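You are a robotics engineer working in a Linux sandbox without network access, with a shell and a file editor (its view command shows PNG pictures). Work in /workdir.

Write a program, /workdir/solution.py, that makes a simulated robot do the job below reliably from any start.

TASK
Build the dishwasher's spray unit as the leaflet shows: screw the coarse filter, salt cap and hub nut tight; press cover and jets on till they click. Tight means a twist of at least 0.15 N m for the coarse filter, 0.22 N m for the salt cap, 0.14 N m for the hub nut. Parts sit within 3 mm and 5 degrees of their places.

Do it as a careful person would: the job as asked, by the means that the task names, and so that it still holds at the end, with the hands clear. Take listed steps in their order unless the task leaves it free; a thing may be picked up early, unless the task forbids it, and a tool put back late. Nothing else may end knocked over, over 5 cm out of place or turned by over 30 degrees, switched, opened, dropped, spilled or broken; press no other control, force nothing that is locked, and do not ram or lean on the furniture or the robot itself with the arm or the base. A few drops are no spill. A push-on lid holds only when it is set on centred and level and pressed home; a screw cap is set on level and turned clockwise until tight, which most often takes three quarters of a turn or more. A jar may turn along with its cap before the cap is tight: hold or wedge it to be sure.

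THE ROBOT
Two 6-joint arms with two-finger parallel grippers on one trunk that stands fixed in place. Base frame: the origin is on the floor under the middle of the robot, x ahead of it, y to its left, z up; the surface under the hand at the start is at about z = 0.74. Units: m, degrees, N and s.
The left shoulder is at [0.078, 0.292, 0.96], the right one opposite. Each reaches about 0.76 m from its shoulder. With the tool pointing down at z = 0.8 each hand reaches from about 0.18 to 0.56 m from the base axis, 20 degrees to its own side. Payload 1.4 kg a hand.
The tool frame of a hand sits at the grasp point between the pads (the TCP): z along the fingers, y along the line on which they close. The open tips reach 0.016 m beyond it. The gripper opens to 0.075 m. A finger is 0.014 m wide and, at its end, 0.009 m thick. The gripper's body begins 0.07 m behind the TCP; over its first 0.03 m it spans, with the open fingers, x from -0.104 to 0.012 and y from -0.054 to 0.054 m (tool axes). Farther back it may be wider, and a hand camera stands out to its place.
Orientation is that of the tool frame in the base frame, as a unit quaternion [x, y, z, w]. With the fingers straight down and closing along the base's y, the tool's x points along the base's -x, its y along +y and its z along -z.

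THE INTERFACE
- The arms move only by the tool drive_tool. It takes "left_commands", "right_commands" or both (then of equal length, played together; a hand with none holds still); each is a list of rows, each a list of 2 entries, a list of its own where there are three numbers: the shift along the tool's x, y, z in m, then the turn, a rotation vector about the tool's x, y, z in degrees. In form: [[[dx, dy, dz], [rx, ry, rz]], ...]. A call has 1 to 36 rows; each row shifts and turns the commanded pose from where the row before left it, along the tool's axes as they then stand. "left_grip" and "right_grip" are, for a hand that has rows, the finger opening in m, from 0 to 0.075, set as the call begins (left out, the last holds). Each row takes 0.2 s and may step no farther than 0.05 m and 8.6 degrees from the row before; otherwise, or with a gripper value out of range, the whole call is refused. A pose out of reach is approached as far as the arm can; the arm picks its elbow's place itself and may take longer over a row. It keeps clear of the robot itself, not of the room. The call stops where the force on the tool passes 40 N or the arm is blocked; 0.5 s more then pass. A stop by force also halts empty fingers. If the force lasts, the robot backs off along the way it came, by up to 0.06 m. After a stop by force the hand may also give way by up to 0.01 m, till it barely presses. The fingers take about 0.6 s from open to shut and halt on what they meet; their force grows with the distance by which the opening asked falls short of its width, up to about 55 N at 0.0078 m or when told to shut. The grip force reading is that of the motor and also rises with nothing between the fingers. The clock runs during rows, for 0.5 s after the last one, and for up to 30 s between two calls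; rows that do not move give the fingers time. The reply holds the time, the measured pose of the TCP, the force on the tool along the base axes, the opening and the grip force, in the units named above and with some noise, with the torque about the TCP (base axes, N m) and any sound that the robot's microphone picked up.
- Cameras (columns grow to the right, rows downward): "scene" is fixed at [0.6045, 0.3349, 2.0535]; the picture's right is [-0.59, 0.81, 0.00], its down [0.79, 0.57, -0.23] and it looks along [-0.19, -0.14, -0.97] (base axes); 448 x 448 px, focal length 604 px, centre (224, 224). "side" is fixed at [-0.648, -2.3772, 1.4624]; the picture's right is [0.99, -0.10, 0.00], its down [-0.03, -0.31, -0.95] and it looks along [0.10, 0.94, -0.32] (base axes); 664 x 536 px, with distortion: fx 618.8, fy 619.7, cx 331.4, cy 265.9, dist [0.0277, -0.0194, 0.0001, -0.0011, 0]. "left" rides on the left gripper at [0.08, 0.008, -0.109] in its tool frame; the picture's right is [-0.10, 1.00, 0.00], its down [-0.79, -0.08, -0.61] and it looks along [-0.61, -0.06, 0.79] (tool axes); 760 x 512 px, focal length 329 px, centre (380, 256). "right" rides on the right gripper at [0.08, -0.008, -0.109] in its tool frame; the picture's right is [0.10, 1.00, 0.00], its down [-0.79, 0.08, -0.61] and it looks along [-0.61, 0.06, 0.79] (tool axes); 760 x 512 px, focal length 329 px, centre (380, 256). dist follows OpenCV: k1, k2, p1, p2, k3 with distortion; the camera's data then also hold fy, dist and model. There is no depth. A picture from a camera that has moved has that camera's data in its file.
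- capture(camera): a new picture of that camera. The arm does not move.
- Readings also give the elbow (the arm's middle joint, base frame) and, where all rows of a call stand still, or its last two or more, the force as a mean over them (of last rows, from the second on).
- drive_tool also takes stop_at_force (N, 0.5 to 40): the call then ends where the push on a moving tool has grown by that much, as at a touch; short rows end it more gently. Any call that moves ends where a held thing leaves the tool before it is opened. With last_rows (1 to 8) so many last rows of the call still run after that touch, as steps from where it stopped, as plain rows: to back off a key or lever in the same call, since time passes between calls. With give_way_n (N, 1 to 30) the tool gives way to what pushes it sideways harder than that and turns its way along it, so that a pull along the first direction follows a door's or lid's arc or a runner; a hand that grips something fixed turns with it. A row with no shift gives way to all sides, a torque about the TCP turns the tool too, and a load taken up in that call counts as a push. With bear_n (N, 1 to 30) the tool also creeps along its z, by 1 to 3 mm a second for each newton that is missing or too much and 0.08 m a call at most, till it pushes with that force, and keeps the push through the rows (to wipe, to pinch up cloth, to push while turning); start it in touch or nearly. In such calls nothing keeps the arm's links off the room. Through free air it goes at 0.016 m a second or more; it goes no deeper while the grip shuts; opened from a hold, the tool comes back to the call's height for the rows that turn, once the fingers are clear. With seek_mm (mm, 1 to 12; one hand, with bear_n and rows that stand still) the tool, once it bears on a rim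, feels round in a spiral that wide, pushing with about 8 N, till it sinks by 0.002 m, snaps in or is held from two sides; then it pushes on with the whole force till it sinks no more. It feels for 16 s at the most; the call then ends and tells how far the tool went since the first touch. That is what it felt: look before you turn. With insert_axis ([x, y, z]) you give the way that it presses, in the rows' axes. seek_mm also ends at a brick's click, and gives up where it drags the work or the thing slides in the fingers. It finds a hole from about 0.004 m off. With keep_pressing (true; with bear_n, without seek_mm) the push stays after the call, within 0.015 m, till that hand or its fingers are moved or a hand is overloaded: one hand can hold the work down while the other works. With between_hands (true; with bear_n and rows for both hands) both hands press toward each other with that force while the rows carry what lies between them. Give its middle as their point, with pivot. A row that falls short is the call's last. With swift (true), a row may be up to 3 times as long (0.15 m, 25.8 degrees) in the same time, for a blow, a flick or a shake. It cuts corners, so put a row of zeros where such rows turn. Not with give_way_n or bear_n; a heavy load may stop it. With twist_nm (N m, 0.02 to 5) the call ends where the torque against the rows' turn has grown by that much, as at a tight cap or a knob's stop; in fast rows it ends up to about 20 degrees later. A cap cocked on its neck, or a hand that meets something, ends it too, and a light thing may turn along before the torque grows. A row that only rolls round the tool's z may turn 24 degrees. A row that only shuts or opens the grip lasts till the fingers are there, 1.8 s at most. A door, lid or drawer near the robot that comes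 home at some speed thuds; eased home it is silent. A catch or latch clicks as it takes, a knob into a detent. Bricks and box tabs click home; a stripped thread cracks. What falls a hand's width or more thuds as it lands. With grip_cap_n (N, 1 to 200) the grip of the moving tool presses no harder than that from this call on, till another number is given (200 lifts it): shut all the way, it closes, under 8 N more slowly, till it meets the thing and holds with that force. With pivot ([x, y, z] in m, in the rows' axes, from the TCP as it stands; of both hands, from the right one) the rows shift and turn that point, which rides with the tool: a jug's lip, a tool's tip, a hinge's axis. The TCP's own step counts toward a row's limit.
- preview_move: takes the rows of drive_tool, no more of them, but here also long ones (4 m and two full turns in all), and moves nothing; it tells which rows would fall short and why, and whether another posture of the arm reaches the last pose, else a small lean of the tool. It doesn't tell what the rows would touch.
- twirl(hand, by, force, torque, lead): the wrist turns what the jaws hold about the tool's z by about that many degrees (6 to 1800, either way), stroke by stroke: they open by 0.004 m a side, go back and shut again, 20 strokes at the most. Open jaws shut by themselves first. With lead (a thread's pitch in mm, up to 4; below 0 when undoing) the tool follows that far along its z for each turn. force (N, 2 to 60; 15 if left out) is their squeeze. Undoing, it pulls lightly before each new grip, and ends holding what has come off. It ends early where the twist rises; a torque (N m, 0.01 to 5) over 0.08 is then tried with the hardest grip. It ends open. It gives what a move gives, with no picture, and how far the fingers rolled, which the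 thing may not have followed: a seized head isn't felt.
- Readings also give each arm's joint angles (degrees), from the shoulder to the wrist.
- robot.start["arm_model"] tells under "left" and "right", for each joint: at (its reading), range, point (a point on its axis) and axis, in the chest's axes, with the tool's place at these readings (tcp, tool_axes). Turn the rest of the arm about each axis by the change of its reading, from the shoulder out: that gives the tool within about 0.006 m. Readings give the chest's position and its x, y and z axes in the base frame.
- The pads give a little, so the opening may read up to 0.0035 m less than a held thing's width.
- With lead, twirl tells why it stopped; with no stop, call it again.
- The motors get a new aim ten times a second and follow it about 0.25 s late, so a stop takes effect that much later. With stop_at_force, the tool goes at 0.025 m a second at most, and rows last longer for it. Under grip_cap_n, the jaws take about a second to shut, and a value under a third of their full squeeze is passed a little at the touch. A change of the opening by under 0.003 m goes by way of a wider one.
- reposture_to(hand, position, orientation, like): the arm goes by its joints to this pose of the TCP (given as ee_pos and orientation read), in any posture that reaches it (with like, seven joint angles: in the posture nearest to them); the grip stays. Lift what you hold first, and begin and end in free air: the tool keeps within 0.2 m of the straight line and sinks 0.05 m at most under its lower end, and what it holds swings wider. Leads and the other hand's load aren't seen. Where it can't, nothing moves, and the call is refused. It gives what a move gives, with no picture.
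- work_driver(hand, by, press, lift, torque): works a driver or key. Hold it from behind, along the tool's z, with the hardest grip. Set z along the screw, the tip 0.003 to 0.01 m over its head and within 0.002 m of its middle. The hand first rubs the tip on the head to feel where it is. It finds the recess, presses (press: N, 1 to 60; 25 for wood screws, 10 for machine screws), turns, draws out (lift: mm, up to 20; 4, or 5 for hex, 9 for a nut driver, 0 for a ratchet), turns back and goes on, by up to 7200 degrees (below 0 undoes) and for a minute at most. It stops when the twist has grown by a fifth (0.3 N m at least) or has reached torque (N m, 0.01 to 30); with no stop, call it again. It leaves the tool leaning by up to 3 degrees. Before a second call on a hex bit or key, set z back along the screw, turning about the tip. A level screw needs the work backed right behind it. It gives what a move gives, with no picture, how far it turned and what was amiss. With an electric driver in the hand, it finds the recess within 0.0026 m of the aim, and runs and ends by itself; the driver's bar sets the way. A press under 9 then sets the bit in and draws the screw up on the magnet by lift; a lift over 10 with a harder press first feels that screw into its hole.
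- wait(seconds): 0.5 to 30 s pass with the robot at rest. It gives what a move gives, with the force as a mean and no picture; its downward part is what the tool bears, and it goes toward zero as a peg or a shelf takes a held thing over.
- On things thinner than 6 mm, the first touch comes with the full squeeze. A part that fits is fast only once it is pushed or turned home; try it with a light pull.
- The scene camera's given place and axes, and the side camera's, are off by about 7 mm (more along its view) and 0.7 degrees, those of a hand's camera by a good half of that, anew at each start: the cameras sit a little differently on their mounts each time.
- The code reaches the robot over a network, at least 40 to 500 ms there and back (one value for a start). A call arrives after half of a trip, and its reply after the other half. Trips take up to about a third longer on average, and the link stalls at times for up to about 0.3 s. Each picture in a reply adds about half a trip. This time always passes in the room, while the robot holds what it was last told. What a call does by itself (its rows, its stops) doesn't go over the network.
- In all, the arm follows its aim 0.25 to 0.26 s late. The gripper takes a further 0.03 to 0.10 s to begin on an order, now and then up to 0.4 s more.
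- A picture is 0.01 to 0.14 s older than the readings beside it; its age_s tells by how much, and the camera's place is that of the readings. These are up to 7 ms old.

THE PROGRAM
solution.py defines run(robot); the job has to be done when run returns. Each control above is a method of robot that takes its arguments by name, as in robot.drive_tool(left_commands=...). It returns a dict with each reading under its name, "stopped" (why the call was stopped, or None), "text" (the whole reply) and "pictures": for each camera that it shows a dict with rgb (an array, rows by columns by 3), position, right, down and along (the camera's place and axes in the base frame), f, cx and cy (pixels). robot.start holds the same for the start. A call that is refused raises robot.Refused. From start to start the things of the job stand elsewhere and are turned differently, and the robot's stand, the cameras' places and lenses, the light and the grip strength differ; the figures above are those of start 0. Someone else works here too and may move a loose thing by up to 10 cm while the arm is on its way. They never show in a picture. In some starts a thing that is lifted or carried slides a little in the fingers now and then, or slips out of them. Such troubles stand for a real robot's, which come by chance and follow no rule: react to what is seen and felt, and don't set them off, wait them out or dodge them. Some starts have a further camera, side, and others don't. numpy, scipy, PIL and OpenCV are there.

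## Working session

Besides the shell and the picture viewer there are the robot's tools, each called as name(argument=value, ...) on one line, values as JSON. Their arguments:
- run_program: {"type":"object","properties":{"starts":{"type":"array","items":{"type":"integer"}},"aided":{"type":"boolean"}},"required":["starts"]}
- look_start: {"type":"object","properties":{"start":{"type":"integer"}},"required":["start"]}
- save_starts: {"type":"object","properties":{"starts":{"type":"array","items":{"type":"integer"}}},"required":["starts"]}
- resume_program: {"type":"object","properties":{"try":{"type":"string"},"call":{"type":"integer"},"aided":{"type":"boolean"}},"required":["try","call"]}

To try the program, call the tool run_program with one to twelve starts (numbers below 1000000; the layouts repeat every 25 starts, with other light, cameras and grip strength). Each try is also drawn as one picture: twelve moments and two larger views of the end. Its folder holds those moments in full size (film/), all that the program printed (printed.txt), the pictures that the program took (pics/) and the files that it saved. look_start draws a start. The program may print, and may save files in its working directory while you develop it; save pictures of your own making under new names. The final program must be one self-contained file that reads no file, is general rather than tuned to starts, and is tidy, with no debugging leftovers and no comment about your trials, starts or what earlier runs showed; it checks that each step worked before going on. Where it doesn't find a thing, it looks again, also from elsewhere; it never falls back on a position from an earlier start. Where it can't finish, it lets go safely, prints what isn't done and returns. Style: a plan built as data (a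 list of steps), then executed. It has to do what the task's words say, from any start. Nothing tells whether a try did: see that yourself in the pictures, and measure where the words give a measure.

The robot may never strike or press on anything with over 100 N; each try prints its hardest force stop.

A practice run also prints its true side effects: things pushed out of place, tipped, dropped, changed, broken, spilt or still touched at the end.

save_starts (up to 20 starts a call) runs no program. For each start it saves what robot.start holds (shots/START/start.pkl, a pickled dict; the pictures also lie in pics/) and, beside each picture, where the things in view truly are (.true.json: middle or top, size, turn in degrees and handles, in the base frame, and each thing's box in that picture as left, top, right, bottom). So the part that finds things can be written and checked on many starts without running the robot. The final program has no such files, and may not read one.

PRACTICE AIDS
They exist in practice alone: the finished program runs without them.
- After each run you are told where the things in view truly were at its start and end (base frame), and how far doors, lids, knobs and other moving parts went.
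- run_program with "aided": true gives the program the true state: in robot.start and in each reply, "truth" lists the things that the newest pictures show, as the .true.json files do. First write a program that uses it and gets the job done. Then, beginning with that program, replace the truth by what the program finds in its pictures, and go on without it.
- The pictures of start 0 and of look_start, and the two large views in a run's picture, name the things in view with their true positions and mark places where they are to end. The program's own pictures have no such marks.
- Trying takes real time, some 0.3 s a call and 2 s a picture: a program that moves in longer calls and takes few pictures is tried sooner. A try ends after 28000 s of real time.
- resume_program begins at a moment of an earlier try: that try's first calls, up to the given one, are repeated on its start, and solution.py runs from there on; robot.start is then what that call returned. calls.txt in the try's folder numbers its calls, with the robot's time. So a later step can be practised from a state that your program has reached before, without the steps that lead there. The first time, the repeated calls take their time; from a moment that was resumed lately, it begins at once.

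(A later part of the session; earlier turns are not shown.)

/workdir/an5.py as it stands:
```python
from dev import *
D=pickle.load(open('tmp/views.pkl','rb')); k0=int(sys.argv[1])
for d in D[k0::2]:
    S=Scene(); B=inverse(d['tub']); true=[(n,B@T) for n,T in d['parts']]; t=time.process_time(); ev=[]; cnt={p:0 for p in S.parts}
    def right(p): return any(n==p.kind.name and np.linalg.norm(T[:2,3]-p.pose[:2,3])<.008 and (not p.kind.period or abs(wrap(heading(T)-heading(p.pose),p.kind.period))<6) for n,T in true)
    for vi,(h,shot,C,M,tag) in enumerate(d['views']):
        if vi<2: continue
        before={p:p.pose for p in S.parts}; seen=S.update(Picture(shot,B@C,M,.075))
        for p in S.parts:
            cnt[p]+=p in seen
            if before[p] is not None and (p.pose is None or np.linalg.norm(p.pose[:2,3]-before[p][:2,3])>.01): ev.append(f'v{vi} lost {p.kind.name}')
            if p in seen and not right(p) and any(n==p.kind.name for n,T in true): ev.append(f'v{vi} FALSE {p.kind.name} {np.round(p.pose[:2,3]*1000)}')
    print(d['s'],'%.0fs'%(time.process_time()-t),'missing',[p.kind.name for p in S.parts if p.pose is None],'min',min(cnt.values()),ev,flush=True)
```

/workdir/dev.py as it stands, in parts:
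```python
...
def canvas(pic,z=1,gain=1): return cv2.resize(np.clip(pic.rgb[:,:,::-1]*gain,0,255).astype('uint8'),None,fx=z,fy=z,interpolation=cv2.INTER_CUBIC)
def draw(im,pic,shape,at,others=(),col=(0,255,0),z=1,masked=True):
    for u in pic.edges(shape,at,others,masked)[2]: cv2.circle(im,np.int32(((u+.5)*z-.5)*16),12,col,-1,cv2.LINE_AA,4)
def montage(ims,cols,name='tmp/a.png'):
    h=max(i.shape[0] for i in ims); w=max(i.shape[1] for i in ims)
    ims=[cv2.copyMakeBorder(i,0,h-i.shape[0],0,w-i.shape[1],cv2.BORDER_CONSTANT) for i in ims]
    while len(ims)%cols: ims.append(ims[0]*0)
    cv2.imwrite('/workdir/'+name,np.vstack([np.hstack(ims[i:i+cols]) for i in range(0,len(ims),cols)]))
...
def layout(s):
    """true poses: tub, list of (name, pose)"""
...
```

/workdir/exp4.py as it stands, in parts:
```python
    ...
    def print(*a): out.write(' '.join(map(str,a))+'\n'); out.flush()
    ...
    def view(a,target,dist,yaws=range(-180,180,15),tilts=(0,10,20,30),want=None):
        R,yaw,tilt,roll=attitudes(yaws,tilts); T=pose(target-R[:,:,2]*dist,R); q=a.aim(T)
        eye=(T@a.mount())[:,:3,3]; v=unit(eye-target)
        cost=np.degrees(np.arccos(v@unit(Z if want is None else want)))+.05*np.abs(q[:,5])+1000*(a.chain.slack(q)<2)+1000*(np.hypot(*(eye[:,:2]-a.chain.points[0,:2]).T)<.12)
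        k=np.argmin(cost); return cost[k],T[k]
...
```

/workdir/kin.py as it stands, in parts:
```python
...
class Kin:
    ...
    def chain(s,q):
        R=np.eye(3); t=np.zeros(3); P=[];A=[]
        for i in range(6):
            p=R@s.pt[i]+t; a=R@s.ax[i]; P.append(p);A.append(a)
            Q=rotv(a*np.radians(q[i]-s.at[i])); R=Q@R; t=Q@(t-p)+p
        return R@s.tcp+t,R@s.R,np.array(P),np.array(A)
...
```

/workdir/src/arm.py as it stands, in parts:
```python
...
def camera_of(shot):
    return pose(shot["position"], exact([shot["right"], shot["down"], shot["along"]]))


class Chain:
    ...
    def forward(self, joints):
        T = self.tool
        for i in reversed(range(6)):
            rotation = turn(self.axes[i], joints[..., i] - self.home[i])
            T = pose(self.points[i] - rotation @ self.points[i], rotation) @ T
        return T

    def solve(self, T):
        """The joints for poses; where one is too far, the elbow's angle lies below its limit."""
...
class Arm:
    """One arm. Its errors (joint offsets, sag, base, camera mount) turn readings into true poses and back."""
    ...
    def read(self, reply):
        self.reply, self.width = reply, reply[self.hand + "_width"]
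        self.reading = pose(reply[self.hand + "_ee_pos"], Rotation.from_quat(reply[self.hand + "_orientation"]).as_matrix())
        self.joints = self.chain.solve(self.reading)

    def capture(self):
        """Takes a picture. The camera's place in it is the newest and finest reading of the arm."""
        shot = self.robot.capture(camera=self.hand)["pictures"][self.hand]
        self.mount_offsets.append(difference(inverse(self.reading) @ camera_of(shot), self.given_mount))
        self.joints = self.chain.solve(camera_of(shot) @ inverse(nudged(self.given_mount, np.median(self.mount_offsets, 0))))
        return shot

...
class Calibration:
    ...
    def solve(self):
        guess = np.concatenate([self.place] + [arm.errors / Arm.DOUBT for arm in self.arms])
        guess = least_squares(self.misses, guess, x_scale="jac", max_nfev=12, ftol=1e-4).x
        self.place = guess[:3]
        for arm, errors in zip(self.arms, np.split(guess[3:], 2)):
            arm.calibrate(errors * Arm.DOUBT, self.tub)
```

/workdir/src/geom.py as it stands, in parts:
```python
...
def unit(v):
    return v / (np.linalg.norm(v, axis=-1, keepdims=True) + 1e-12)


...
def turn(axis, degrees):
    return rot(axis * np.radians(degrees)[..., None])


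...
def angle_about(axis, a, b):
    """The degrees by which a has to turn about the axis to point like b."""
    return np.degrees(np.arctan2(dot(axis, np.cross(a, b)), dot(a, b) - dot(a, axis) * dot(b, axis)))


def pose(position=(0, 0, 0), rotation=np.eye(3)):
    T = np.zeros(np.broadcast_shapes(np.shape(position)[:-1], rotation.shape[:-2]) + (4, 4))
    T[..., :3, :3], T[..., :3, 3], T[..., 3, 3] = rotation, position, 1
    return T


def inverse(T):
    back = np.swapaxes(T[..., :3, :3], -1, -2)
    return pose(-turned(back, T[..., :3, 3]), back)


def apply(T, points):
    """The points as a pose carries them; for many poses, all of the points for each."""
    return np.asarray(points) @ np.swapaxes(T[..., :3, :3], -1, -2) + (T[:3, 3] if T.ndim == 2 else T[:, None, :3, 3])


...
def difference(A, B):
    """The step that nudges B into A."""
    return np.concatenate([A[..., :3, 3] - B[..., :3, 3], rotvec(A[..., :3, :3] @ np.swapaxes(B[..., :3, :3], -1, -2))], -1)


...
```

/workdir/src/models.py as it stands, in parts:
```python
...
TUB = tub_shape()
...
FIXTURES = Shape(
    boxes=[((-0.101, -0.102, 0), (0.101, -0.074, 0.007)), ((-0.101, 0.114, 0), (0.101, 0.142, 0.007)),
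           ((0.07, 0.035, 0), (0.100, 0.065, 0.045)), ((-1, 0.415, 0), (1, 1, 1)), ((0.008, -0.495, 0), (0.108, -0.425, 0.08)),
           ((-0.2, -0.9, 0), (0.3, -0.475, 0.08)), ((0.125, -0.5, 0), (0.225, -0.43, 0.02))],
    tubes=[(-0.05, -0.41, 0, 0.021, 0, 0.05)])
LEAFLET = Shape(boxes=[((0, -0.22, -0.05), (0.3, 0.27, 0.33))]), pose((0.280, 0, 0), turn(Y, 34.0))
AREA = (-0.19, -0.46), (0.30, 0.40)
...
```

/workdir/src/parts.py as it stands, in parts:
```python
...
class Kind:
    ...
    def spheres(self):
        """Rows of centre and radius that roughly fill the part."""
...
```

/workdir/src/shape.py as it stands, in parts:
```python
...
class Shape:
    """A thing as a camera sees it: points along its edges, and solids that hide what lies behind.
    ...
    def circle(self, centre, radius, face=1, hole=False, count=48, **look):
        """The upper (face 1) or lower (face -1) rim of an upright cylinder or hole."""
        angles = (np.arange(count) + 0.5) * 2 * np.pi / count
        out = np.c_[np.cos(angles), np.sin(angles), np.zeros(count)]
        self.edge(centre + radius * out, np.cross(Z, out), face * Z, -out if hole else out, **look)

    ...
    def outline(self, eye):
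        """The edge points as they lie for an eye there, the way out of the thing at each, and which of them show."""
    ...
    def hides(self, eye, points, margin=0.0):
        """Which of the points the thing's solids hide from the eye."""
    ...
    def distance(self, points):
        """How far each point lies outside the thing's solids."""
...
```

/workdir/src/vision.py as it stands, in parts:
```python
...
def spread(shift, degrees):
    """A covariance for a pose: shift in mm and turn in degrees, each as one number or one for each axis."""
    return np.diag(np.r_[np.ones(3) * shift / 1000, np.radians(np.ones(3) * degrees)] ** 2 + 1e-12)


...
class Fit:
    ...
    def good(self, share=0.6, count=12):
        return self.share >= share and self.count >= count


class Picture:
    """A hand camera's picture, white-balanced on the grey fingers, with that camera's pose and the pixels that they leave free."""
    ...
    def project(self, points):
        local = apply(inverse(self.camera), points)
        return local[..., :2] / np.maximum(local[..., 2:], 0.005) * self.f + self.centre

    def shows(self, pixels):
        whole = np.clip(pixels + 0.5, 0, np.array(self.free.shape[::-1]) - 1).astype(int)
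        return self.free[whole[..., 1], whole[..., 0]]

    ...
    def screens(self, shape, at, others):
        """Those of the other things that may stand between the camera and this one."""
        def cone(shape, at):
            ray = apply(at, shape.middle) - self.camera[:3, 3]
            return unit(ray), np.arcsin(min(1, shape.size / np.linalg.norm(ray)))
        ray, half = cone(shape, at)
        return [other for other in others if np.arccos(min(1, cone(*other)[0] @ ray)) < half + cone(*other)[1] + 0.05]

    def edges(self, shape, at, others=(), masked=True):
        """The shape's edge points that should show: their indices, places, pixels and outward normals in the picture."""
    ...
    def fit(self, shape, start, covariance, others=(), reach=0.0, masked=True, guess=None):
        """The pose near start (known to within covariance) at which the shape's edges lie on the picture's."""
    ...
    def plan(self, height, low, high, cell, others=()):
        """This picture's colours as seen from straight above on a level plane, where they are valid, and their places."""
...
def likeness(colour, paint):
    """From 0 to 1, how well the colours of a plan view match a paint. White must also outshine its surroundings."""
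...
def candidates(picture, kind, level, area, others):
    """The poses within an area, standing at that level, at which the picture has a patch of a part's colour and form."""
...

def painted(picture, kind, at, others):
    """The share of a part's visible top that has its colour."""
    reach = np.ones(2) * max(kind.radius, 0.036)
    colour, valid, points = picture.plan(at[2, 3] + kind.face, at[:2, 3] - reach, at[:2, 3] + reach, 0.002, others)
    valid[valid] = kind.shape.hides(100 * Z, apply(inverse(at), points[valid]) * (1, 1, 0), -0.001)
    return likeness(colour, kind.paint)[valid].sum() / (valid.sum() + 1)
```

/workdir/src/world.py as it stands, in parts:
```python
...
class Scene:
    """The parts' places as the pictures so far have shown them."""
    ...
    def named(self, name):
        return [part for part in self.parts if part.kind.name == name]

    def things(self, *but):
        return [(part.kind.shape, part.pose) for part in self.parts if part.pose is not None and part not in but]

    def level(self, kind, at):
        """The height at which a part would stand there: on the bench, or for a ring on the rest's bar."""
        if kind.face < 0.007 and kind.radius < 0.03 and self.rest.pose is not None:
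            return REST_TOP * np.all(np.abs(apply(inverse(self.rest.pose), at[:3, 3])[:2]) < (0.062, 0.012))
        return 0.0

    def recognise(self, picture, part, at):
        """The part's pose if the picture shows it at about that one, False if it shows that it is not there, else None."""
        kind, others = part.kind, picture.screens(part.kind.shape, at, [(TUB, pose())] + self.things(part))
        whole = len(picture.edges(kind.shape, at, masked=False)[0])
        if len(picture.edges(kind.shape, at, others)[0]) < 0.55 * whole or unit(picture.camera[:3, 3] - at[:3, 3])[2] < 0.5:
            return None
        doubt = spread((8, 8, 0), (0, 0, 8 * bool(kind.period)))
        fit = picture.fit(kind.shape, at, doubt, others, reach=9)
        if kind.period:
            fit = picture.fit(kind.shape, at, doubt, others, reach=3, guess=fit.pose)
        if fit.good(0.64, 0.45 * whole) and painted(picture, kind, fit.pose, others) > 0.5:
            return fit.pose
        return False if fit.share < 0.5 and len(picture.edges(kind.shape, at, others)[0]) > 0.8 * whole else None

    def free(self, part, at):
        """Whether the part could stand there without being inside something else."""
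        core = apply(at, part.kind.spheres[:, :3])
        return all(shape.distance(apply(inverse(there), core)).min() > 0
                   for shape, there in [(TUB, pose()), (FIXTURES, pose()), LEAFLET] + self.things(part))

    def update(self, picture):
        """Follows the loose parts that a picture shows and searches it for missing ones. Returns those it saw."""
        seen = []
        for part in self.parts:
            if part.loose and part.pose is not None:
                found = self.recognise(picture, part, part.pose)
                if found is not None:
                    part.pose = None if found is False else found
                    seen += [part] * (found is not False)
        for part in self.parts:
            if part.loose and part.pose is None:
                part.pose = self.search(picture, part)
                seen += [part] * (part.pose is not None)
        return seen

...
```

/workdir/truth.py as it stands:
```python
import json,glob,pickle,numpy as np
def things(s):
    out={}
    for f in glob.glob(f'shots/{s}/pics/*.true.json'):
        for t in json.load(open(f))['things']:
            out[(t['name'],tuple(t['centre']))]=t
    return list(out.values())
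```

```bash
cd /workdir && cat > an7.py <<'E'
from dev import *
class R: pass
for path in sorted(glob.glob('runs/009_*')+glob.glob('runs/010_*')):
    st,log,place,errs=pickle.load(open(path+'/log.pkl','rb')); r=R(); r.start=st; A={h:Arm(r,h) for h in('left','right')}
    for i,l in enumerate(log):
        a=A[l['hand']]; e=difference(a.chain.forward(l['joints'])@a.given_mount,camera_of(l['shot']))*([1000]*3+[57.3]*3)
        if np.abs(e).max()>.6 or (path.endswith('start7') and i in(6,7,8,9)) or l['joints'][2]<31: print(path,i,l['hand'],l['joints'],e,l['shot'].get('age_s'))
D={d['s']:d for d in pickle.load(open('tmp/views.pkl','rb'))}; d=D[7]; ims=[]
for v in(7,8):
    h,shot,C,M,tag=d['views'][v]; p=Picture(shot,C,M,.075); im=canvas(p); draw(im,p,TUB,d['tub'])
    for n,T in d['parts']:
        if n in KINDS: draw(im,p,KINDS[n].shape,T,col=(255,0,255))
    ims.append(im[:400])
montage(ims,2)
E
python3 an7.py
```

```text
runs/009_start22 5 right [ 27.01  24.27  79.8   71.58  90.18 -59.12] [-0.05 -0.63 -0.08 -0.02  0.06 -0.06] 0.034
runs/010_start15 10 left [-8.52 51.41 38.46 67.92 85.49 -5.16] [ 0.6  -0.17  0.39  0.03  0.    0.04] 0.047
runs/010_start16 11 right [25.17 23.22 81.86 75.99 90.41 23.12] [-0.03  0.73 -0.01 -0.09 -0.03  0.04] 0.108
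runs/010_start16 13 right [13.85 50.74 46.41 53.54 89.12 -4.15] [-0.3   0.67 -0.07 -0.14 -0.12 -0.06] 0.121
runs/010_start3 10 right [ 53.7   55.97  30.17  80.13 118.12  69.18] [ 0.01 -0.03  0.03 -0.04  0.03  0.02] 0.118
runs/010_start5 11 right [ 47.47  53.54  30.71  84.62  68.66 -68.54] [-0.2  -0.18 -0.03 -0.05 -0.04  0.  ] 0.036
runs/010_start7 6 left [ 18.95  49.06  40.27  79.15  68.51 -68.37] [ 0.43  0.07 -0.03 -0.02  0.12 -0.05] 0.052
runs/010_start7 7 left [ 12.1   56.68  31.49  65.77  64.92 -42.06] [ 0.36  0.25 -0.05 -0.08  0.06 -0.07] 0.035
runs/010_start7 8 left [-16.99   2.64 104.63  69.02  88.2   -0.38] [-0.13  0.46 -0.02 -0.05 -0.04 -0.01] 0.039
runs/010_start7 9 left [  -3.77   37.34   59.44   78.84   87.47 -107.82] [ 0.41 -0.19  0.04 -0.01  0.12 -0.02] 0.051
```

View /workdir/tmp/a.png

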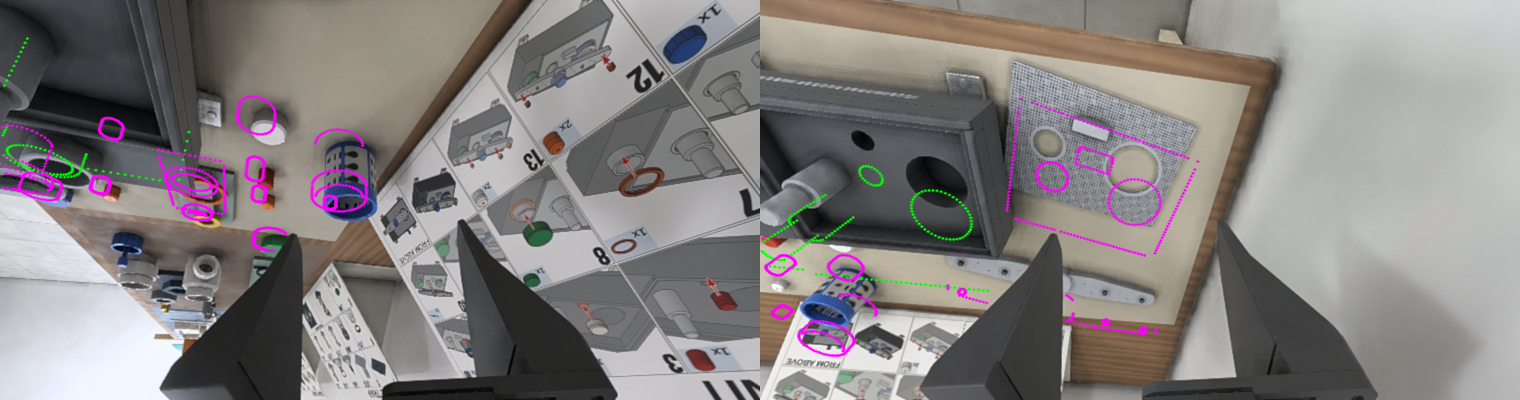

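```bash
cd /workdir && cat > an7.py <<'E'
from dev import *
class R: pass
D={d['s']:d for d in pickle.load(open('tmp/views.pkl','rb'))}; d=D[7]
st,log,place,errs=pickle.load(open('runs/010_start7/log.pkl','rb')); r=R(); r.start=st; a=Arm(r,'left')
for v in(7,8):
    h,shot,C,M,tag=d['views'][v]; p=Picture(shot,C,M,.075)
    f=p.fit(TUB,d['tub'],spread(30,5),reach=45); f=p.fit(TUB,d['tub'],spread(30,5),reach=10,guess=f.pose); f=p.fit(TUB,d['tub'],spread(30,5),reach=4,guess=f.pose)
    C2=d['tub']@inverse(f.pose)@C; print(v,f.share,f.count,difference(C2,C)*([1000]*3+[57.3]*3),difference(inverse(C)@C2,pose())*([1000]*3+[57.3]*3))
    print('  joints',a.chain.solve(C2@inverse(M))-a.chain.solve(C@inverse(M)),log[v]['joints'], log[v]['f']['share'],difference(log[v]['f']['pose'],pose())*([1000]*3+[57.3]*3))
import json
for f in sorted(glob.glob('runs/010_start7/pics/*left.json'))[5:]: j=json.load(open(f)); print(f,{k:j[k] for k in j if k in('position','along','age_s','time_s')})
print([np.round(l['shot']['position'],4).tolist() for l in log[5:11]])
E
python3 an7.py; cat runs/010_start7/printed.txt | head
```

```text
7 0.8538461538461538 111 [-9.    0.84 -5.91  0.27  0.38 -0.2 ] [-8.23 -6.7  -2.01  0.38 -0.3  -0.14]
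  joints [ 0.18  0.29  0.    0.17  0.16 -0.09] [ 12.1   56.68  31.49  65.77  64.92 -42.06] 0.9605263157894737 [ 0.06  0.11 -0.2   0.09 -0.06  0.1 ]
8 0.9657142857142857 169 [ 7.85  0.34  8.51  1.03 -3.68  0.11] [-0.75 11.4  -1.93 -3.78  0.47  0.26]
  joints [ 0.28 -0.33 -3.52  0.03  0.06  0.39] [-16.99   2.64 104.63  69.02  88.2   -0.38] 1.0 [ 0.07  0.06 -0.13  0.09 -0.04  0.03]
runs/010_start7/pics/014_left.json {'position': [0.2138, 0.0454, 1.0686], 'along': [0.6334, -0.1087, -0.7661], 'age_s': 0.047}
runs/010_start7/pics/016_left.json {'position': [0.5241, 0.2349, 1.0209], 'along': [-0.0151, -0.8799, -0.4749], 'age_s': 0.052}
runs/010_start7/pics/019_left.json {'position': [0.5386, 0.2552, 0.9876], 'along': [0.4329, -0.8538, -0.2891], 'age_s': 0.035}
runs/010_start7/pics/021_left.json {'position': [0.2191, 0.3561, 1.0688], 'along': [0.6564, 0.1088, -0.7466], 'age_s': 0.039}
runs/010_start7/pics/024_left.json {'position': [0.5376, 0.4451, 1.0679], 'along': [-0.1431, -0.608, -0.7809], 'age_s': 0.051}
runs/010_start7/pics/026_left.json {'position': [0.4583, 0.3839, 1.0165], 'along': [0.8884, -0.0653, -0.4543], 'age_s': 0.046}
[[0.2138, 0.0454, 1.0686], [0.5241, 0.2349, 1.0209], [0.5386, 0.2552, 0.9876], [0.2191, 0.3561, 1.0688], [0.5376, 0.4451, 1.0679], [0.4583, 0.3839, 1.0165]]
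```

```bash
cd /workdir && cat > an7.py <<'E'
from dev import *
class R: pass
D=pickle.load(open('tmp/views.pkl','rb')); n=0
for d in D:
    path=glob.glob(f"runs/0[01][09]_start{d['s']}")[0]
    st,log,place,errs=pickle.load(open(path+'/log.pkl','rb'))
    for v,(h,shot,C,M,tag) in enumerate(d['views']):
        p=Picture(shot,C,M,.075)
        if len(p.edges(TUB,d['tub'])[0])<70: continue
        f=p.fit(TUB,d['tub'],spread(30,5),reach=45); f=p.fit(TUB,d['tub'],spread(30,5),reach=8,guess=f.pose)
        idx,P,px,nrm=p.edges(TUB,d['tub']); px2=p.project(apply(f.pose@inverse(d['tub']),P)); e=np.median(np.linalg.norm(px2-px,axis=1)); n+=1
        if e>2.5 or f.share<.8: print(d['s'],v,h,'px %.1f share %.2f %d'%(e,f.share,f.count),np.round(log[v]['joints']),'from',np.round(log[v-1]['joints']),shot['age_s'])
print(n)
E
python3 an7.py
```

```text
7 6 left px 2.7 share 0.85 216 [ 19.  49.  40.  79.  69. -68.] from [43. 22. 82. 71. 87. 44.] 0.052
7 7 left px 21.9 share 0.85 111 [ 12.  57.  31.  66.  65. -42.] from [ 19.  49.  40.  79.  69. -68.] 0.035
7 8 left px 33.8 share 0.97 169 [-17.   3. 105.  69.  88.  -0.] from [ 12.  57.  31.  66.  65. -42.] 0.039
8 14 right px 3.5 share 0.82 95 [ 13.  47.  52.  55.  75. -31.] from [ 16.  41.  55.  74.  73. -59.] 0.04
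10 2 left px 0.9 share 0.78 223 [ 48.  22.  84.  75.  88. -51.] from [  1.  -5. 102.  84.  90.   1.] 0.021
10 11 right px 1.7 share 0.76 254 [ 53.  39.  57.  80.  82. -59.] from [56. 39. 56. 79. 99. 63.] 0.039
20 6 left px 0.9 share 0.79 211 [ 21.  45.  49.  74.  73. -55.] from [42. 25. 79. 76. 89. 40.] 0.097
22 0 left px 4.8 share 0.97 108 [ 0.  4. 96. 80. 90. -0.] from [ 21.  54.  40.  55.  83. -11.] 0.026
22 11 right px 4.2 share 0.86 178 [ -9.  50.  37.  79.  81. -58.] from [  11.   24.   80.   72.   89. -113.] 0.052
182
```

View /workdir/runs/010_start7/film.png

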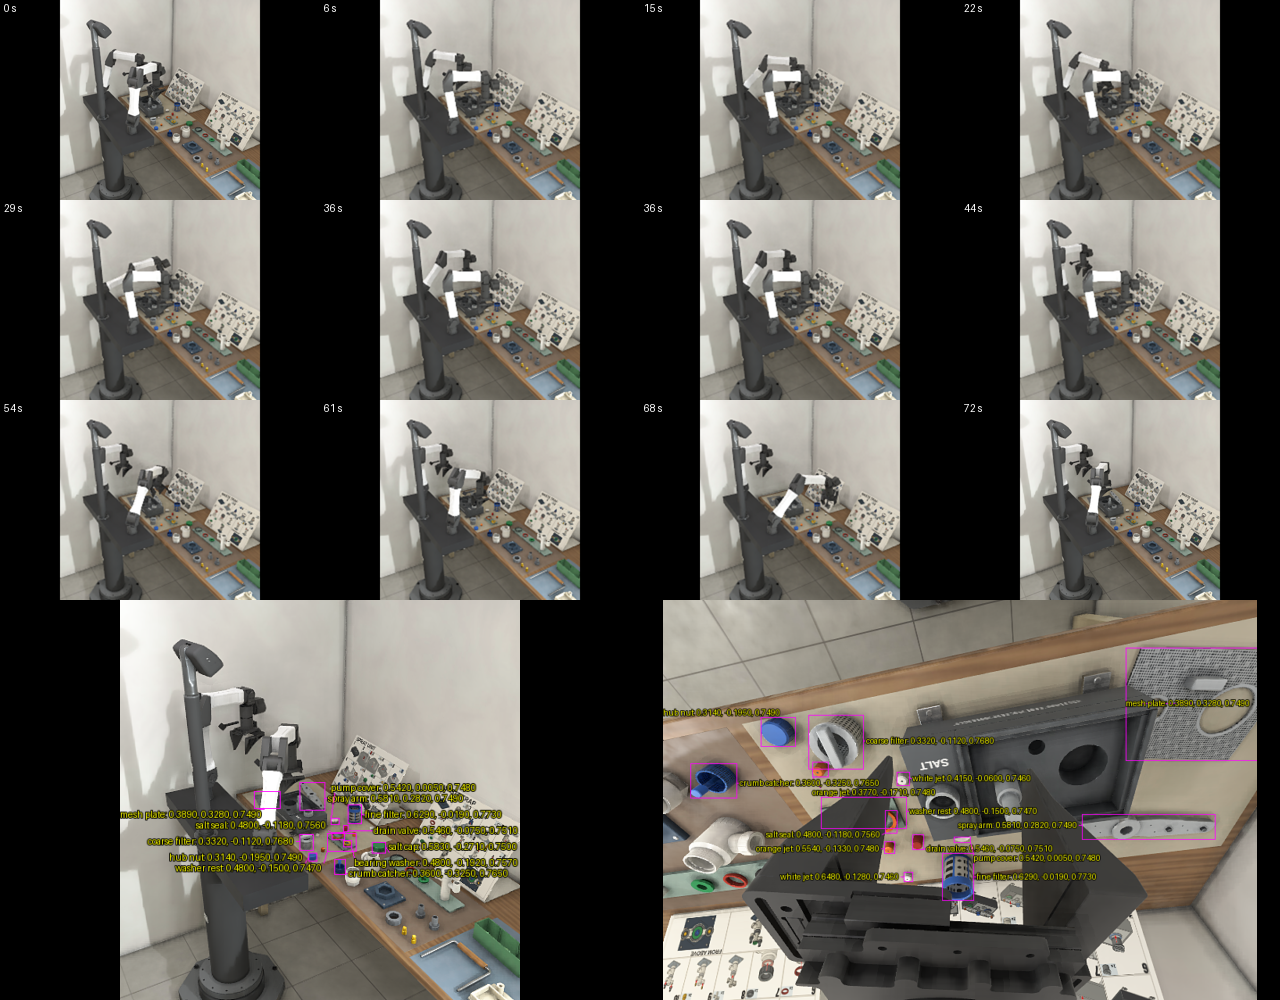

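```bash
cd /workdir && cat > solution.py <<'E'
import pickle,os
def run(robot):
    print(sorted(robot.start.keys()), os.getcwd(), os.path.exists('/workdir/dev.py'))
    L=[]
    for k in range(5):
        s=robot.capture(camera='left')['pictures']['left']; L.append(s); print(s['position'],s['age_s'])
        if k in(1,3):
            r=robot.wait(seconds=1); print(r['left_joint angles'],r['left_wrist_force'],r['left_moment'])
    pickle.dump(L,open('L.pkl','wb'))
    print(robot.start['text'][:900])
E
```

```text
(no output)
```

resume_program(try="010_start7", call=16)

```text
start 7: the program ran to its end; ended at 36 s after 7 calls; force stops 0; side effects: none; picture: runs/011_start7/film.png
truly, at the start (base frame, m): drain valve middle [0.546, -0.075, 0.751], turned -20.0 degrees; mesh plate middle [0.389, 0.328, 0.749], turned -102.0 degrees; fine filter middle [0.629, -0.019, 0.773], turned 4.0 degrees; salt seal middle [0.48, -0.118, 0.756], turned -90.0 degrees; bearing washer middle [0.48, -0.192, 0.757], turned -90.0 degrees; spray arm middle [0.581, 0.282, 0.749], turned -100.0 degrees; pump cover middle [0.542, 0.005, 0.748], turned 175.0 degrees; coarse filter middle [0.332, -0.112, 0.768], turned 176.0 degrees; salt cap middle [0.583, -0.271, 0.75], turned -34.0 degrees; hub nut middle [0.314, -0.195, 0.749], turned 26.0 degrees; orange jet middle [0.377, -0.171, 0.748], turned -4.0 degrees; orange jet middle [0.554, -0.133, 0.748], turned -116.0 degrees; white jet middle [0.648, -0.128, 0.746], turned -159.0 degrees; white jet middle [0.415, -0.06, 0.746], turned -141.0 degrees; crumb catcher middle [0.36, -0.325, 0.765], turned -90.0 degrees; washer rest middle [0.48, -0.15, 0.747], turned -90.0 degrees
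truly, at the end (base frame, m): drain valve middle [0.546, -0.075, 0.751], turned -20.0 degrees; mesh plate middle [0.389, 0.328, 0.749], turned -102.0 degrees; fine filter middle [0.629, -0.019, 0.773], turned 4.0 degrees; salt seal middle [0.48, -0.118, 0.756], turned -90.0 degrees; bearing washer middle [0.48, -0.192, 0.757], turned -90.0 degrees; spray arm middle [0.581, 0.282, 0.749], turned -100.0 degrees; pump cover middle [0.542, 0.005, 0.748], turned 175.0 degrees; coarse filter middle [0.332, -0.112, 0.768], turned 176.0 degrees; salt cap middle [0.583, -0.271, 0.75], turned -34.0 degrees; hub nut middle [0.314, -0.195, 0.749], turned 26.0 degrees; orange jet middle [0.377, -0.171, 0.748], turned -4.0 degrees; orange jet middle [0.554, -0.133, 0.748], turned -116.0 degrees; white jet middle [0.648, -0.128, 0.746], turned -159.0 degrees; white jet middle [0.415, -0.06, 0.746], turned -141.0 degrees; trap bottom middle [0.36, -0.415, 0.768], turned -78.0 degrees; crumb catcher middle [0.36, -0.325, 0.765], turned -90.0 degrees
['arm_model', 'chest axes', 'chest position', "left joints allow a turn about the tool's z of", 'left_ee_pos', 'left_elbow', 'left_gripper_force', 'left_joint angles', 'left_mean force', 'left_moment', 'left_orientation', 'left_width', 'left_wrist_force', 'pictures', 'right_ee_pos', 'right_elbow', 'right_gripper_force', 'right_joint angles', 'right_mean force', 'right_moment', 'right_orientation', 'right_width', 'right_wrist_force', 'stopped', 'text', 'time_s'] /workdir/runs/011_start7 True
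[0.2182 0.3564 1.0683] 0.029
[0.2192 0.3565 1.0689] 0.025
[-17.1, 2.5, 0.0, 105.6, 68.8, 88.3, -0.3] [1.8, -0.1, 1.1] [0.01, 0.0, -0.02]
[0.2172 0.3559 1.0664] 0.049
[0.2172 0.3559 1.0664] 0.039
[-17.1, 2.5, 0.0, 105.6, 68.8, 88.3, -0.3] [2.0, 0.5, 0.4] [-0.01, 0.01, -0.03]
[0.2171 0.3559 1.0664] 0.03
time_s: 31.9
left_ee_pos: [0.3038, 0.3703, 0.9642]
left_orientation: [-0.146, 0.989, -0.01, 0.031]
left_wrist_force: [1.8, 0.9, 1.2]
left_mean force: [2.16, 0.56, 1.52]
left_moment: [-0.01, -0.02, 0.0]
left_width: 0.0752
left_gripper_force: 0.1
left_joint angles: [-17.1, 2.5, 0.0, 105.2, 68.9, 88.3, -0.4]
left_elbow: [0.0904, 0.3101, 1.2254]
right_ee_pos: [0.2385, -0.3657, 1.0282]
right_orientation: [0.195, 0.981, 0.009, -0.007]
right_wrist_force: [0.7, -0.2, 0.7]
right_mean force: [0.77, 0.07, 0.05]
right_moment: [0.0, 0.0, -0.01]
right_width: 0.0748
right_gripper_force: 0.2
right_joint angles: [-21.2, -6.5, 0.0, 99.8, 87.6, 89.1, 1.3]
right_elbow: [0.0523, -0.2983, 1.2224]
left joints allow a turn about the tool's z of: [120.0, -120.0]
chest position: [-0.0001, 0.0, 0.9599]
chest axes: [[1.0, 0.0, 0.0], [0.0, 1.0, 0.0], [0.0, 0.0, 1.0]]
```

```bash
cd /workdir && cat > an7.py <<'E'
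from dev import *
D={d['s']:d for d in pickle.load(open('tmp/views.pkl','rb'))}; d=D[7]
h,shot0,C0,M,tag=d['views'][8]
for shot in pickle.load(open('runs/011_start7/L.pkl','rb')):
    C=C0@inverse(camera_of(shot0))@camera_of(shot); p=Picture(shot,C,M,.075)
    f=p.fit(TUB,d['tub'],spread(30,5),reach=45); f=p.fit(TUB,d['tub'],spread(30,5),reach=10,guess=f.pose); f=p.fit(TUB,d['tub'],spread(30,5),reach=4,guess=f.pose)
    C2=d['tub']@inverse(f.pose)@C; print(shot['age_s'],round(f.share,2),f.count,difference(C2,C)*([1000]*3+[57.3]*3))
E
python3 an7.py; cat runs/011_start7/calls.txt | tail -12; grep -n "16\b" runs/010_start7/calls.txt | head -3
```

```text
0.029 0.96 170 [ 3.15 -1.34  3.96  0.52 -1.62  0.13]
0.025 0.97 173 [ 1.23 -1.45  1.51  0.29 -1.17  0.12]
0.049 0.94 171 [-1.06 -2.77  0.07  0.12 -0.14  0.15]
0.039 0.94 171 [-0.97 -2.59 -0.11  0.08 -0.15  0.14]
0.03 0.95 172 [-0.99 -2.72 -0.3   0.08 -0.16  0.15]
12 26.4 s drive_tool
13 26.5 s capture
14 28.5 s drive_tool
15 28.5 s capture
16 31.9 s drive_tool
17 32.0 s capture
18 32.1 s capture
19 33.7 s wait
20 33.8 s capture
21 33.9 s capture
22 35.5 s wait
23 35.5 s capture
16:16 32.0 s drive_tool
```

```bash
cd /workdir && python3 - <<'E'
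s=open('src/world.py').read()
a=s.index('    def level(self'); 
s=s[:a]+'''    def level(self, kind, at):
        """The height at which a part would stand there: on the bench, or for a ring on the rest's bar."""
        if kind.face > 0.007 or kind.period:
            return 0.0
        return REST_TOP * (self.rest.pose is None or np.all(np.abs(apply(inverse(self.rest.pose), at[:3, 3])[:2]) < (0.062, 0.014)))

    def recognise(self, picture, part, at):
        """The part's pose if the picture shows it at about that one, and whether the place was in plain view."""
        kind, others = part.kind, picture.screens(part.kind.shape, at, [(TUB, pose())] + self.things(part))
        whole = len(picture.edges(kind.shape, at, masked=False)[0])
        shown = len(picture.edges(kind.shape, at, others)[0]) / max(whole, 1)
        steep = unit(picture.camera[:3, 3] - at[:3, 3])[2]
        if shown < 0.55 or steep < 0.5:
            return None, False
        doubt = spread((8, 8, 0), (0, 0, 8 * bool(kind.period)))
        fit = picture.fit(kind.shape, at, doubt, others, reach=9)
        if kind.period:
            fit = picture.fit(kind.shape, at, doubt, others, reach=3, guess=fit.pose)
        coloured = painted(picture, kind, fit.pose, others)
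        if fit.good(0.64, 0.45 * whole) and coloured:
            return fit.pose, True
        return None, shown > 0.8 and steep > 0.6 and (fit.share < 0.5 or not coloured)

    def free(self, part, at):
        """Whether the part could stand there without being inside a fixture or a larger thing."""
        core, smaller = apply(at, part.kind.spheres[:, :3]), [p for p in self.parts[self.parts.index(part):] if p.kind is not part.kind]
        return all(np.mean(shape.distance(apply(inverse(there), core)) < 0.001) < 0.15
                   for shape, there in [(TUB, pose()), (FIXTURES, pose()), LEAFLET] + self.things(part, *smaller))

    def update(self, picture):
        """Follows the loose parts that a picture shows and searches it for missing ones. Returns those it saw."""
        seen = []
        for part in (part for part in self.parts if part.loose):
            found = None
            if part.pose is not None:
                part.pose[2, 3] = self.level(part.kind, part.pose)
                found, plain = self.recognise(picture, part, part.pose)
                if plain or not self.free(part, part.pose):
                    part.pose = found
            if part.pose is None:
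                part.pose = found = self.search(picture, part)
            if found is not None:
                seen.append(part)
        return seen

    def search(self, picture, part):
        for level in {self.level(part.kind, self.rest.pose), 0.0} if self.rest.pose is not None else {self.level(part.kind, pose())}:
            for at in candidates(picture, part.kind, level, AREA, [(TUB, pose())]):
                if self.level(part.kind, at) == level and self.free(part, at):
                    found = self.recognise(picture, part, at)[0]
                    if found is not None and self.free(part, found):
                        return found
        return None
'''
open('src/world.py','w').write(s)
s=open('src/vision.py').read()
s=s[:s.index('def painted')]+'''def painted(picture, kind, at, others):
    """Whether a part's visible top has its colour; a white one must be lighter than the ground on all sides."""
    reach = np.ones(2) * max(kind.radius, 0.036)
    colour, valid, points = picture.plan(at[2, 3] + kind.face, at[:2, 3] - reach, at[:2, 3] + reach, 0.002, others)
    match, colour, points = likeness(colour, kind.paint)[valid], colour[valid], apply(inverse(at), points[valid]) * (1, 1, 0)
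    top = kind.shape.hides(100 * Z, points, -0.001)
    if not top.any() or match[top].mean() < 0.5:
        return False
    if kind.paint is WHITE_PAINT:
        band, sector = np.abs(np.hypot(*points.T[:2]) - kind.radius - 0.005) < 0.003, angle_about(Z, X, points) // 45
        return all(np.median(colour[band & (sector == k), 0]) < 0.93 * np.median(colour[top, 0]) for k in np.unique(sector[band]))
    return True
'''
open('src/vision.py','w').write(s)
s=open('src/arm.py').read()
s=s.replace('''        """Takes a picture. The camera's place in it is the newest and finest reading of the arm."""
''','''        """Takes a picture at rest. The camera's place in it is the newest and finest reading of the arm."""
        self.rest()
''')
s=s.replace('''    def capture(self):''','''    def rest(self):
        """Waits till the arm has stopped swinging."""
        for _ in range(8):
            before = self.reading
            self.read(self.robot.wait(seconds=0.5))
            if np.abs(difference(self.reading, before)[:3]).max() < 0.00025:
                break

    def capture(self):''')
open('src/arm.py','w').write(s)
E
sed -i 's/if vi<2: continue/if vi<2 or (d["s"],vi) in((7,7),(7,8)): continue/' an5.py; time (python3 an5.py 0 & python3 an5.py 1; wait)
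```

```text
0 17s missing [] min 1 []
2 24s missing ['pump cover'] min 0 ['v11 FALSE washer rest [ 104. -277.]']
3 15s missing [] min 2 []
5 18s missing ['hub nut', 'orange jet'] min 0 ['v6 lost white jet', 'v14 lost hub nut']
7 17s missing [] min 3 ['v6 FALSE washer rest [  72. -243.]', 'v11 FALSE washer rest [  77. -241.]']
8 20s missing ['white jet'] min 0 []
10 25s missing ['orange jet'] min 2 ['v7 lost orange jet', 'v11 lost orange jet', 'v16 lost orange jet']
11 17s missing [] min 3 []
12 16s missing [] min 2 []
15 19s missing [] min 3 []
16 18s missing [] min 2 []
20 20s missing [] min 2 []
22 15s missing [] min 2 ['v2 FALSE washer rest [ 119. -236.]', 'v2 FALSE white jet [  36. -227.]', 'v4 FALSE white jet [  36. -226.]', 'v7 FALSE white jet [  36. -227.]', 'v9 FALSE white jet [  36. -226.]', 'v10 FALSE white jet [  35. -228.]']
23 19s missing ['orange jet'] min 0 []
real	2m22.314s
user	4m18.009s
sys	0m4.244s
```

```bash
cd /workdir && cat > an6.py <<'E'
from dev import *
D={d['s']:d for d in pickle.load(open('tmp/views.pkl','rb'))}; ims=[]
def P(s,v): d=D[s]; h,shot,C,M,tag=d['views'][v]; return Picture(shot,inverse(d['tub'])@C,M,.075)
def crop(p,n,T):
    z=3; im=canvas(p,z); draw(im,p,KINDS[n].shape,T,z=z,col=(255,0,255)); m=np.int32(p.project(T[:3,3])*z); ims.append(im[max(0,m[1]-150):m[1]+150,max(0,m[0]-150):m[0]+150])
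for s,n in((2,'pump cover'),(5,'hub nut'),(5,'orange jet'),(8,'white jet'),(10,'orange jet'),(23,'orange jet'),(2,'washer rest'),(7,'washer rest')):
    d=D[s]
    for T in [inverse(d['tub'])@T for m,T in d['parts'] if m==n]:
        S=Scene(); part=S.named(n)[0]; K=part.kind; o=[(TUB,pose())]
        print(s,n,T[:2,3]*1000,'free',[round(sh.distance(apply(inverse(th),apply(T,K.spheres[:,:3]))).min(),3) for sh,th in[(TUB,pose()),(FIXTURES,pose()),LEAFLET]],S.free(part,T),end=' '); c=0
        for v in range(2,len(d['views'])):
            p=P(s,v); r=S.recognise(p,part,T)
            if r[0] is not None or r[1]:
                print(f'v{v}',int(r[0] is not None),min([int(np.linalg.norm(c[:2,3]-T[:2,3])*1000) for c in candidates(p,K,0,AREA,o)]+[999]),end=' | ')
                if c<1 and (r[0] is None or not S.free(part,T)): crop(p,n,T); c+=1
        print()
crop(P(2,11),'washer rest',pose((.104,-.277,0),turn(Z,0.)))
montage(ims,5)
E
python3 an6.py | sed 's/np.float64//g'
```

```text
2 pump cover [   9. -124.] free [(-0.003), (0.005), (0.231)] False v14 1 2 | v16 1 2 | 
5 hub nut [ -34. -314.] free [(0.185), (0.056), (0.288)] True v2 1 5 | v4 1 4 | v5 1 5 | v6 1 2 | v13 1 3 | v14 0 6 | 
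5 orange jet [ -26. -151.] free [(0.03), (0.038), (0.271)] True v5 1 5 | v10 1 2 | v13 1 3 | v14 1 6 | 
5 orange jet [-83.  47.] free [(-0.001), (0.058), (0.33)] False v3 1 1 | v5 1 3 | v7 1 5 | v12 1 3 | v13 1 3 | 
8 white jet [ -39. -358.] free [(0.237), (0.021), (0.317)] True v2 1 0 | v4 1 2 | v5 1 2 | v12 1 2 | 
8 white jet [ 92. -29.] free [(0.007), (0.035), (0.156)] True 
8 white jet [ 92. -30.] free [(0.007), (0.034), (0.156)] True 
10 orange jet [ -85. -128.] free [(0.012), (0.016), (0.33)] True v4 1 2 | v11 0 7 | v13 1 2 | v14 1 3 | v16 1 2 | 
10 orange jet [-127.   39.] free [(0.041), (0.071), (0.371)] True v2 1 5 | v7 0 5 | v11 1 3 | v12 1 1 | v16 0 3 | 
23 orange jet [ 220. -204.] free [(0.162), (0.146), (0.043)] True v2 1 2 | v3 1 1 | v4 1 4 | v5 1 4 | v6 1 4 | v12 1 2 | v13 1 1 | v14 1 0 | v15 1 3 | 
23 orange jet [-82. -39.] free [(-0.003), (0.025), (0.327)] False v4 1 3 | v7 1 5 | v13 1 9 | v16 1 2 | 
2 washer rest [  96. -272.] free [(0.092), (0.083), (0.118)] True v3 1 8 | v6 1 2 | v7 1 2 | v11 1 2 | v14 1 4 | v15 1 4 | v16 1 1 | 
7 washer rest [  70. -235.] free [(0.061), (0.069), (0.158)] True v3 1 4 | v6 1 4 | v7 1 17 | v11 1 4 | v14 1 8 | v15 1 0 | v16 1 4 | 
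```

View /workdir/tmp/a.png

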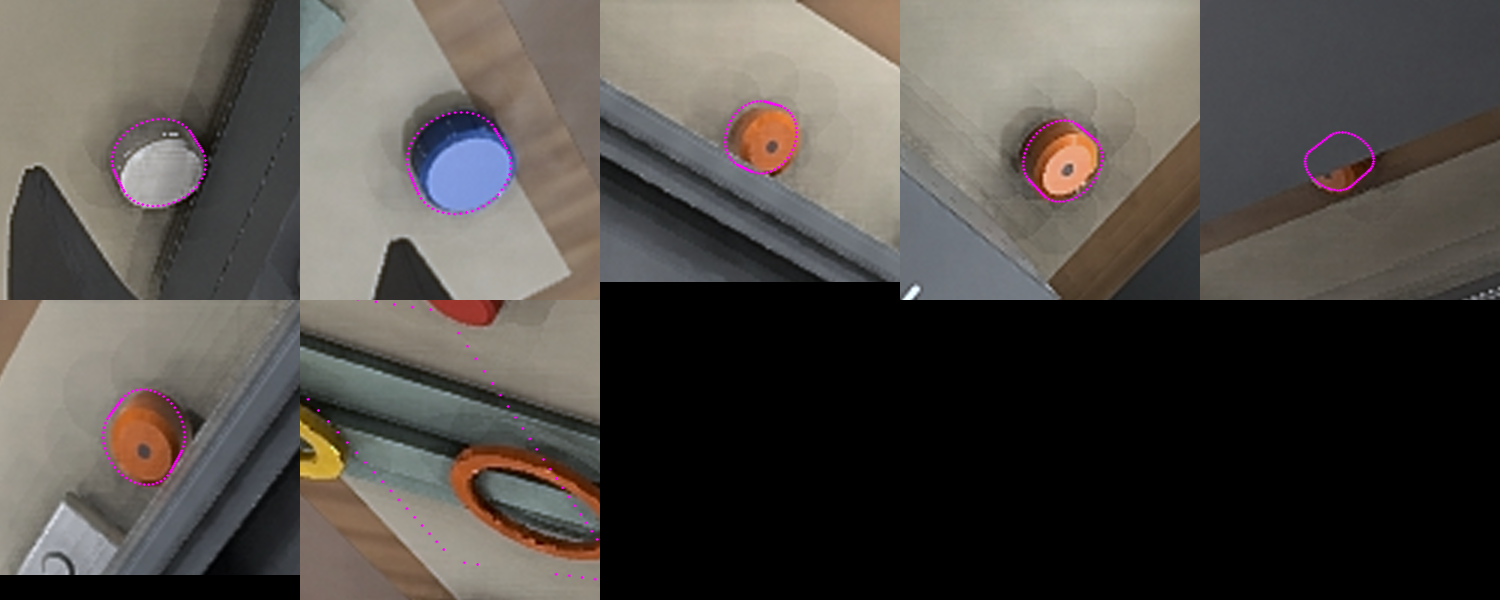

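```bash
cd /workdir && cat > an8.py <<'E'
from dev import *
G=[]
for s in range(25):
    tub,parts=layout(s)
    if tub is None: print(s,'no tub'); continue
    parts=[(n,inverse(tub)@T) for n,T in parts if n in KINDS]; box=Shape(boxes=[((-.075,-.11,-1),(.075,.15,1))]); row=[]
    pts=[apply(T,KINDS[n].shape.outline(100*Z)[0]) for n,T in parts]
    for (n,T),P in zip(parts,pts):
        g=box.distance(P).min()
        if g<.008: row.append(f'{n}@{T[0,3]*1000:.0f},{T[1,3]*1000:.0f}:{g*1000:.0f}')
    for i in range(len(parts)):
        for j in range(i):
            g=np.linalg.norm(pts[i][:,None,:2]-pts[j][None,:,:2],axis=2).min()
            if g<.014 and not('washer rest' in(parts[i][0],parts[j][0]) and {parts[i][0],parts[j][0]}&{'salt seal','bearing washer'}): row.append(f'{parts[i][0]}/{parts[j][0]}:{g*1000:.0f}')
    print(s,len(parts),row)
E
python3 an8.py
```

```text
0 15 ['mesh plate@-33,255:3']
1 14 []
2 15 ['pump cover@9,-124:-2']
3 14 ['mesh plate@-4,253:-7', 'coarse filter@108,-36:5']
4 15 []
5 15 ['mesh plate@-9,256:4', 'orange jet@-83,47:0']
6 15 []
7 15 ['mesh plate@-21,243:-12']
8 14 ['mesh plate@36,266:7']
9 14 []
10 14 []
11 15 []
12 14 ['mesh plate@11,231:-32']
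13 15 ['white jet@17,-123:5']
14 15 ['orange jet@-84,-32:1']
15 15 ['mesh plate@-21,245:-8']
16 14 []
17 14 []
18 15 ['mesh plate@-12,266:3', 'orange jet@-37,-119:1']
19 no tub
20 14 ['coarse filter@-11,-140:2', 'white jet@-88,-37:5']
21 15 ['pump cover@96,5:5']
22 14 ['coarse filter@-59,-138:-0', 'orange jet@-86,66:3']
23 14 ['mesh plate@-13,260:-2', 'orange jet@-82,-39:-1']
24 14 []
```

```bash
cd /workdir && cat > an6.py <<'E'
from dev import *
D={d['s']:d for d in pickle.load(open('tmp/views.pkl','rb'))}; ims=[]
def P(s,v): d=D[s]; h,shot,C,M,tag=d['views'][v]; return Picture(shot,inverse(d['tub'])@C,M,.075)
def grid(im,p,z,face):
    for h,c in((0,(0,255,0)),(.01,(0,255,255)),(.02,(0,128,255))):
        for a,b in face:
            for u in p.project(np.linspace((*a,h),(*b,h),14)): cv2.circle(im,np.int32(((u+.5)*z-.5)*16),14,c,-1,cv2.LINE_AA,4)
for nrm,mid,face,ss in(((0,1,0),(0,.15,.02),[((-.075,.15),(.075,.15))],(12,7,15,3)),((-1,0,0),(-.075,.02,.02),[((-.075,-.11),(-.075,.15))],D),((1,0,0),(.075,.02,.02),[((.075,-.11),(.075,.15))],D),((0,-1,0),(0,-.11,.02),[((-.075,-.11),(.075,-.11))],D)):
    c=[]
    for s in ss:
        for v in range(len(D[s]['views'])):
            p=P(s,v); r=p.camera[:3,3]-mid
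            if (s,v) not in((7,7),(7,8)) and p.shows(p.project(np.array([(*a,0) for a in face[0]]+[mid]))).all(): c.append((-unit(r)@nrm/np.linalg.norm(r),s,v))
    for _,s,v in sorted(c)[:(2 if nrm[1]==1 or nrm[0]==1 else 1)]:
        p=P(s,v); z=2; im=canvas(p,z,1.7); grid(im,p,z,face); m=np.int32(p.project(np.array(mid))*z); ims.append(im[max(0,m[1]-230):m[1]+230,max(0,m[0]-290):m[0]+290]); print(s,v)
montage(ims,3)
E
python3 an6.py
```

```text
15 8
12 8
16 5
22 11
22 10
3 14
```

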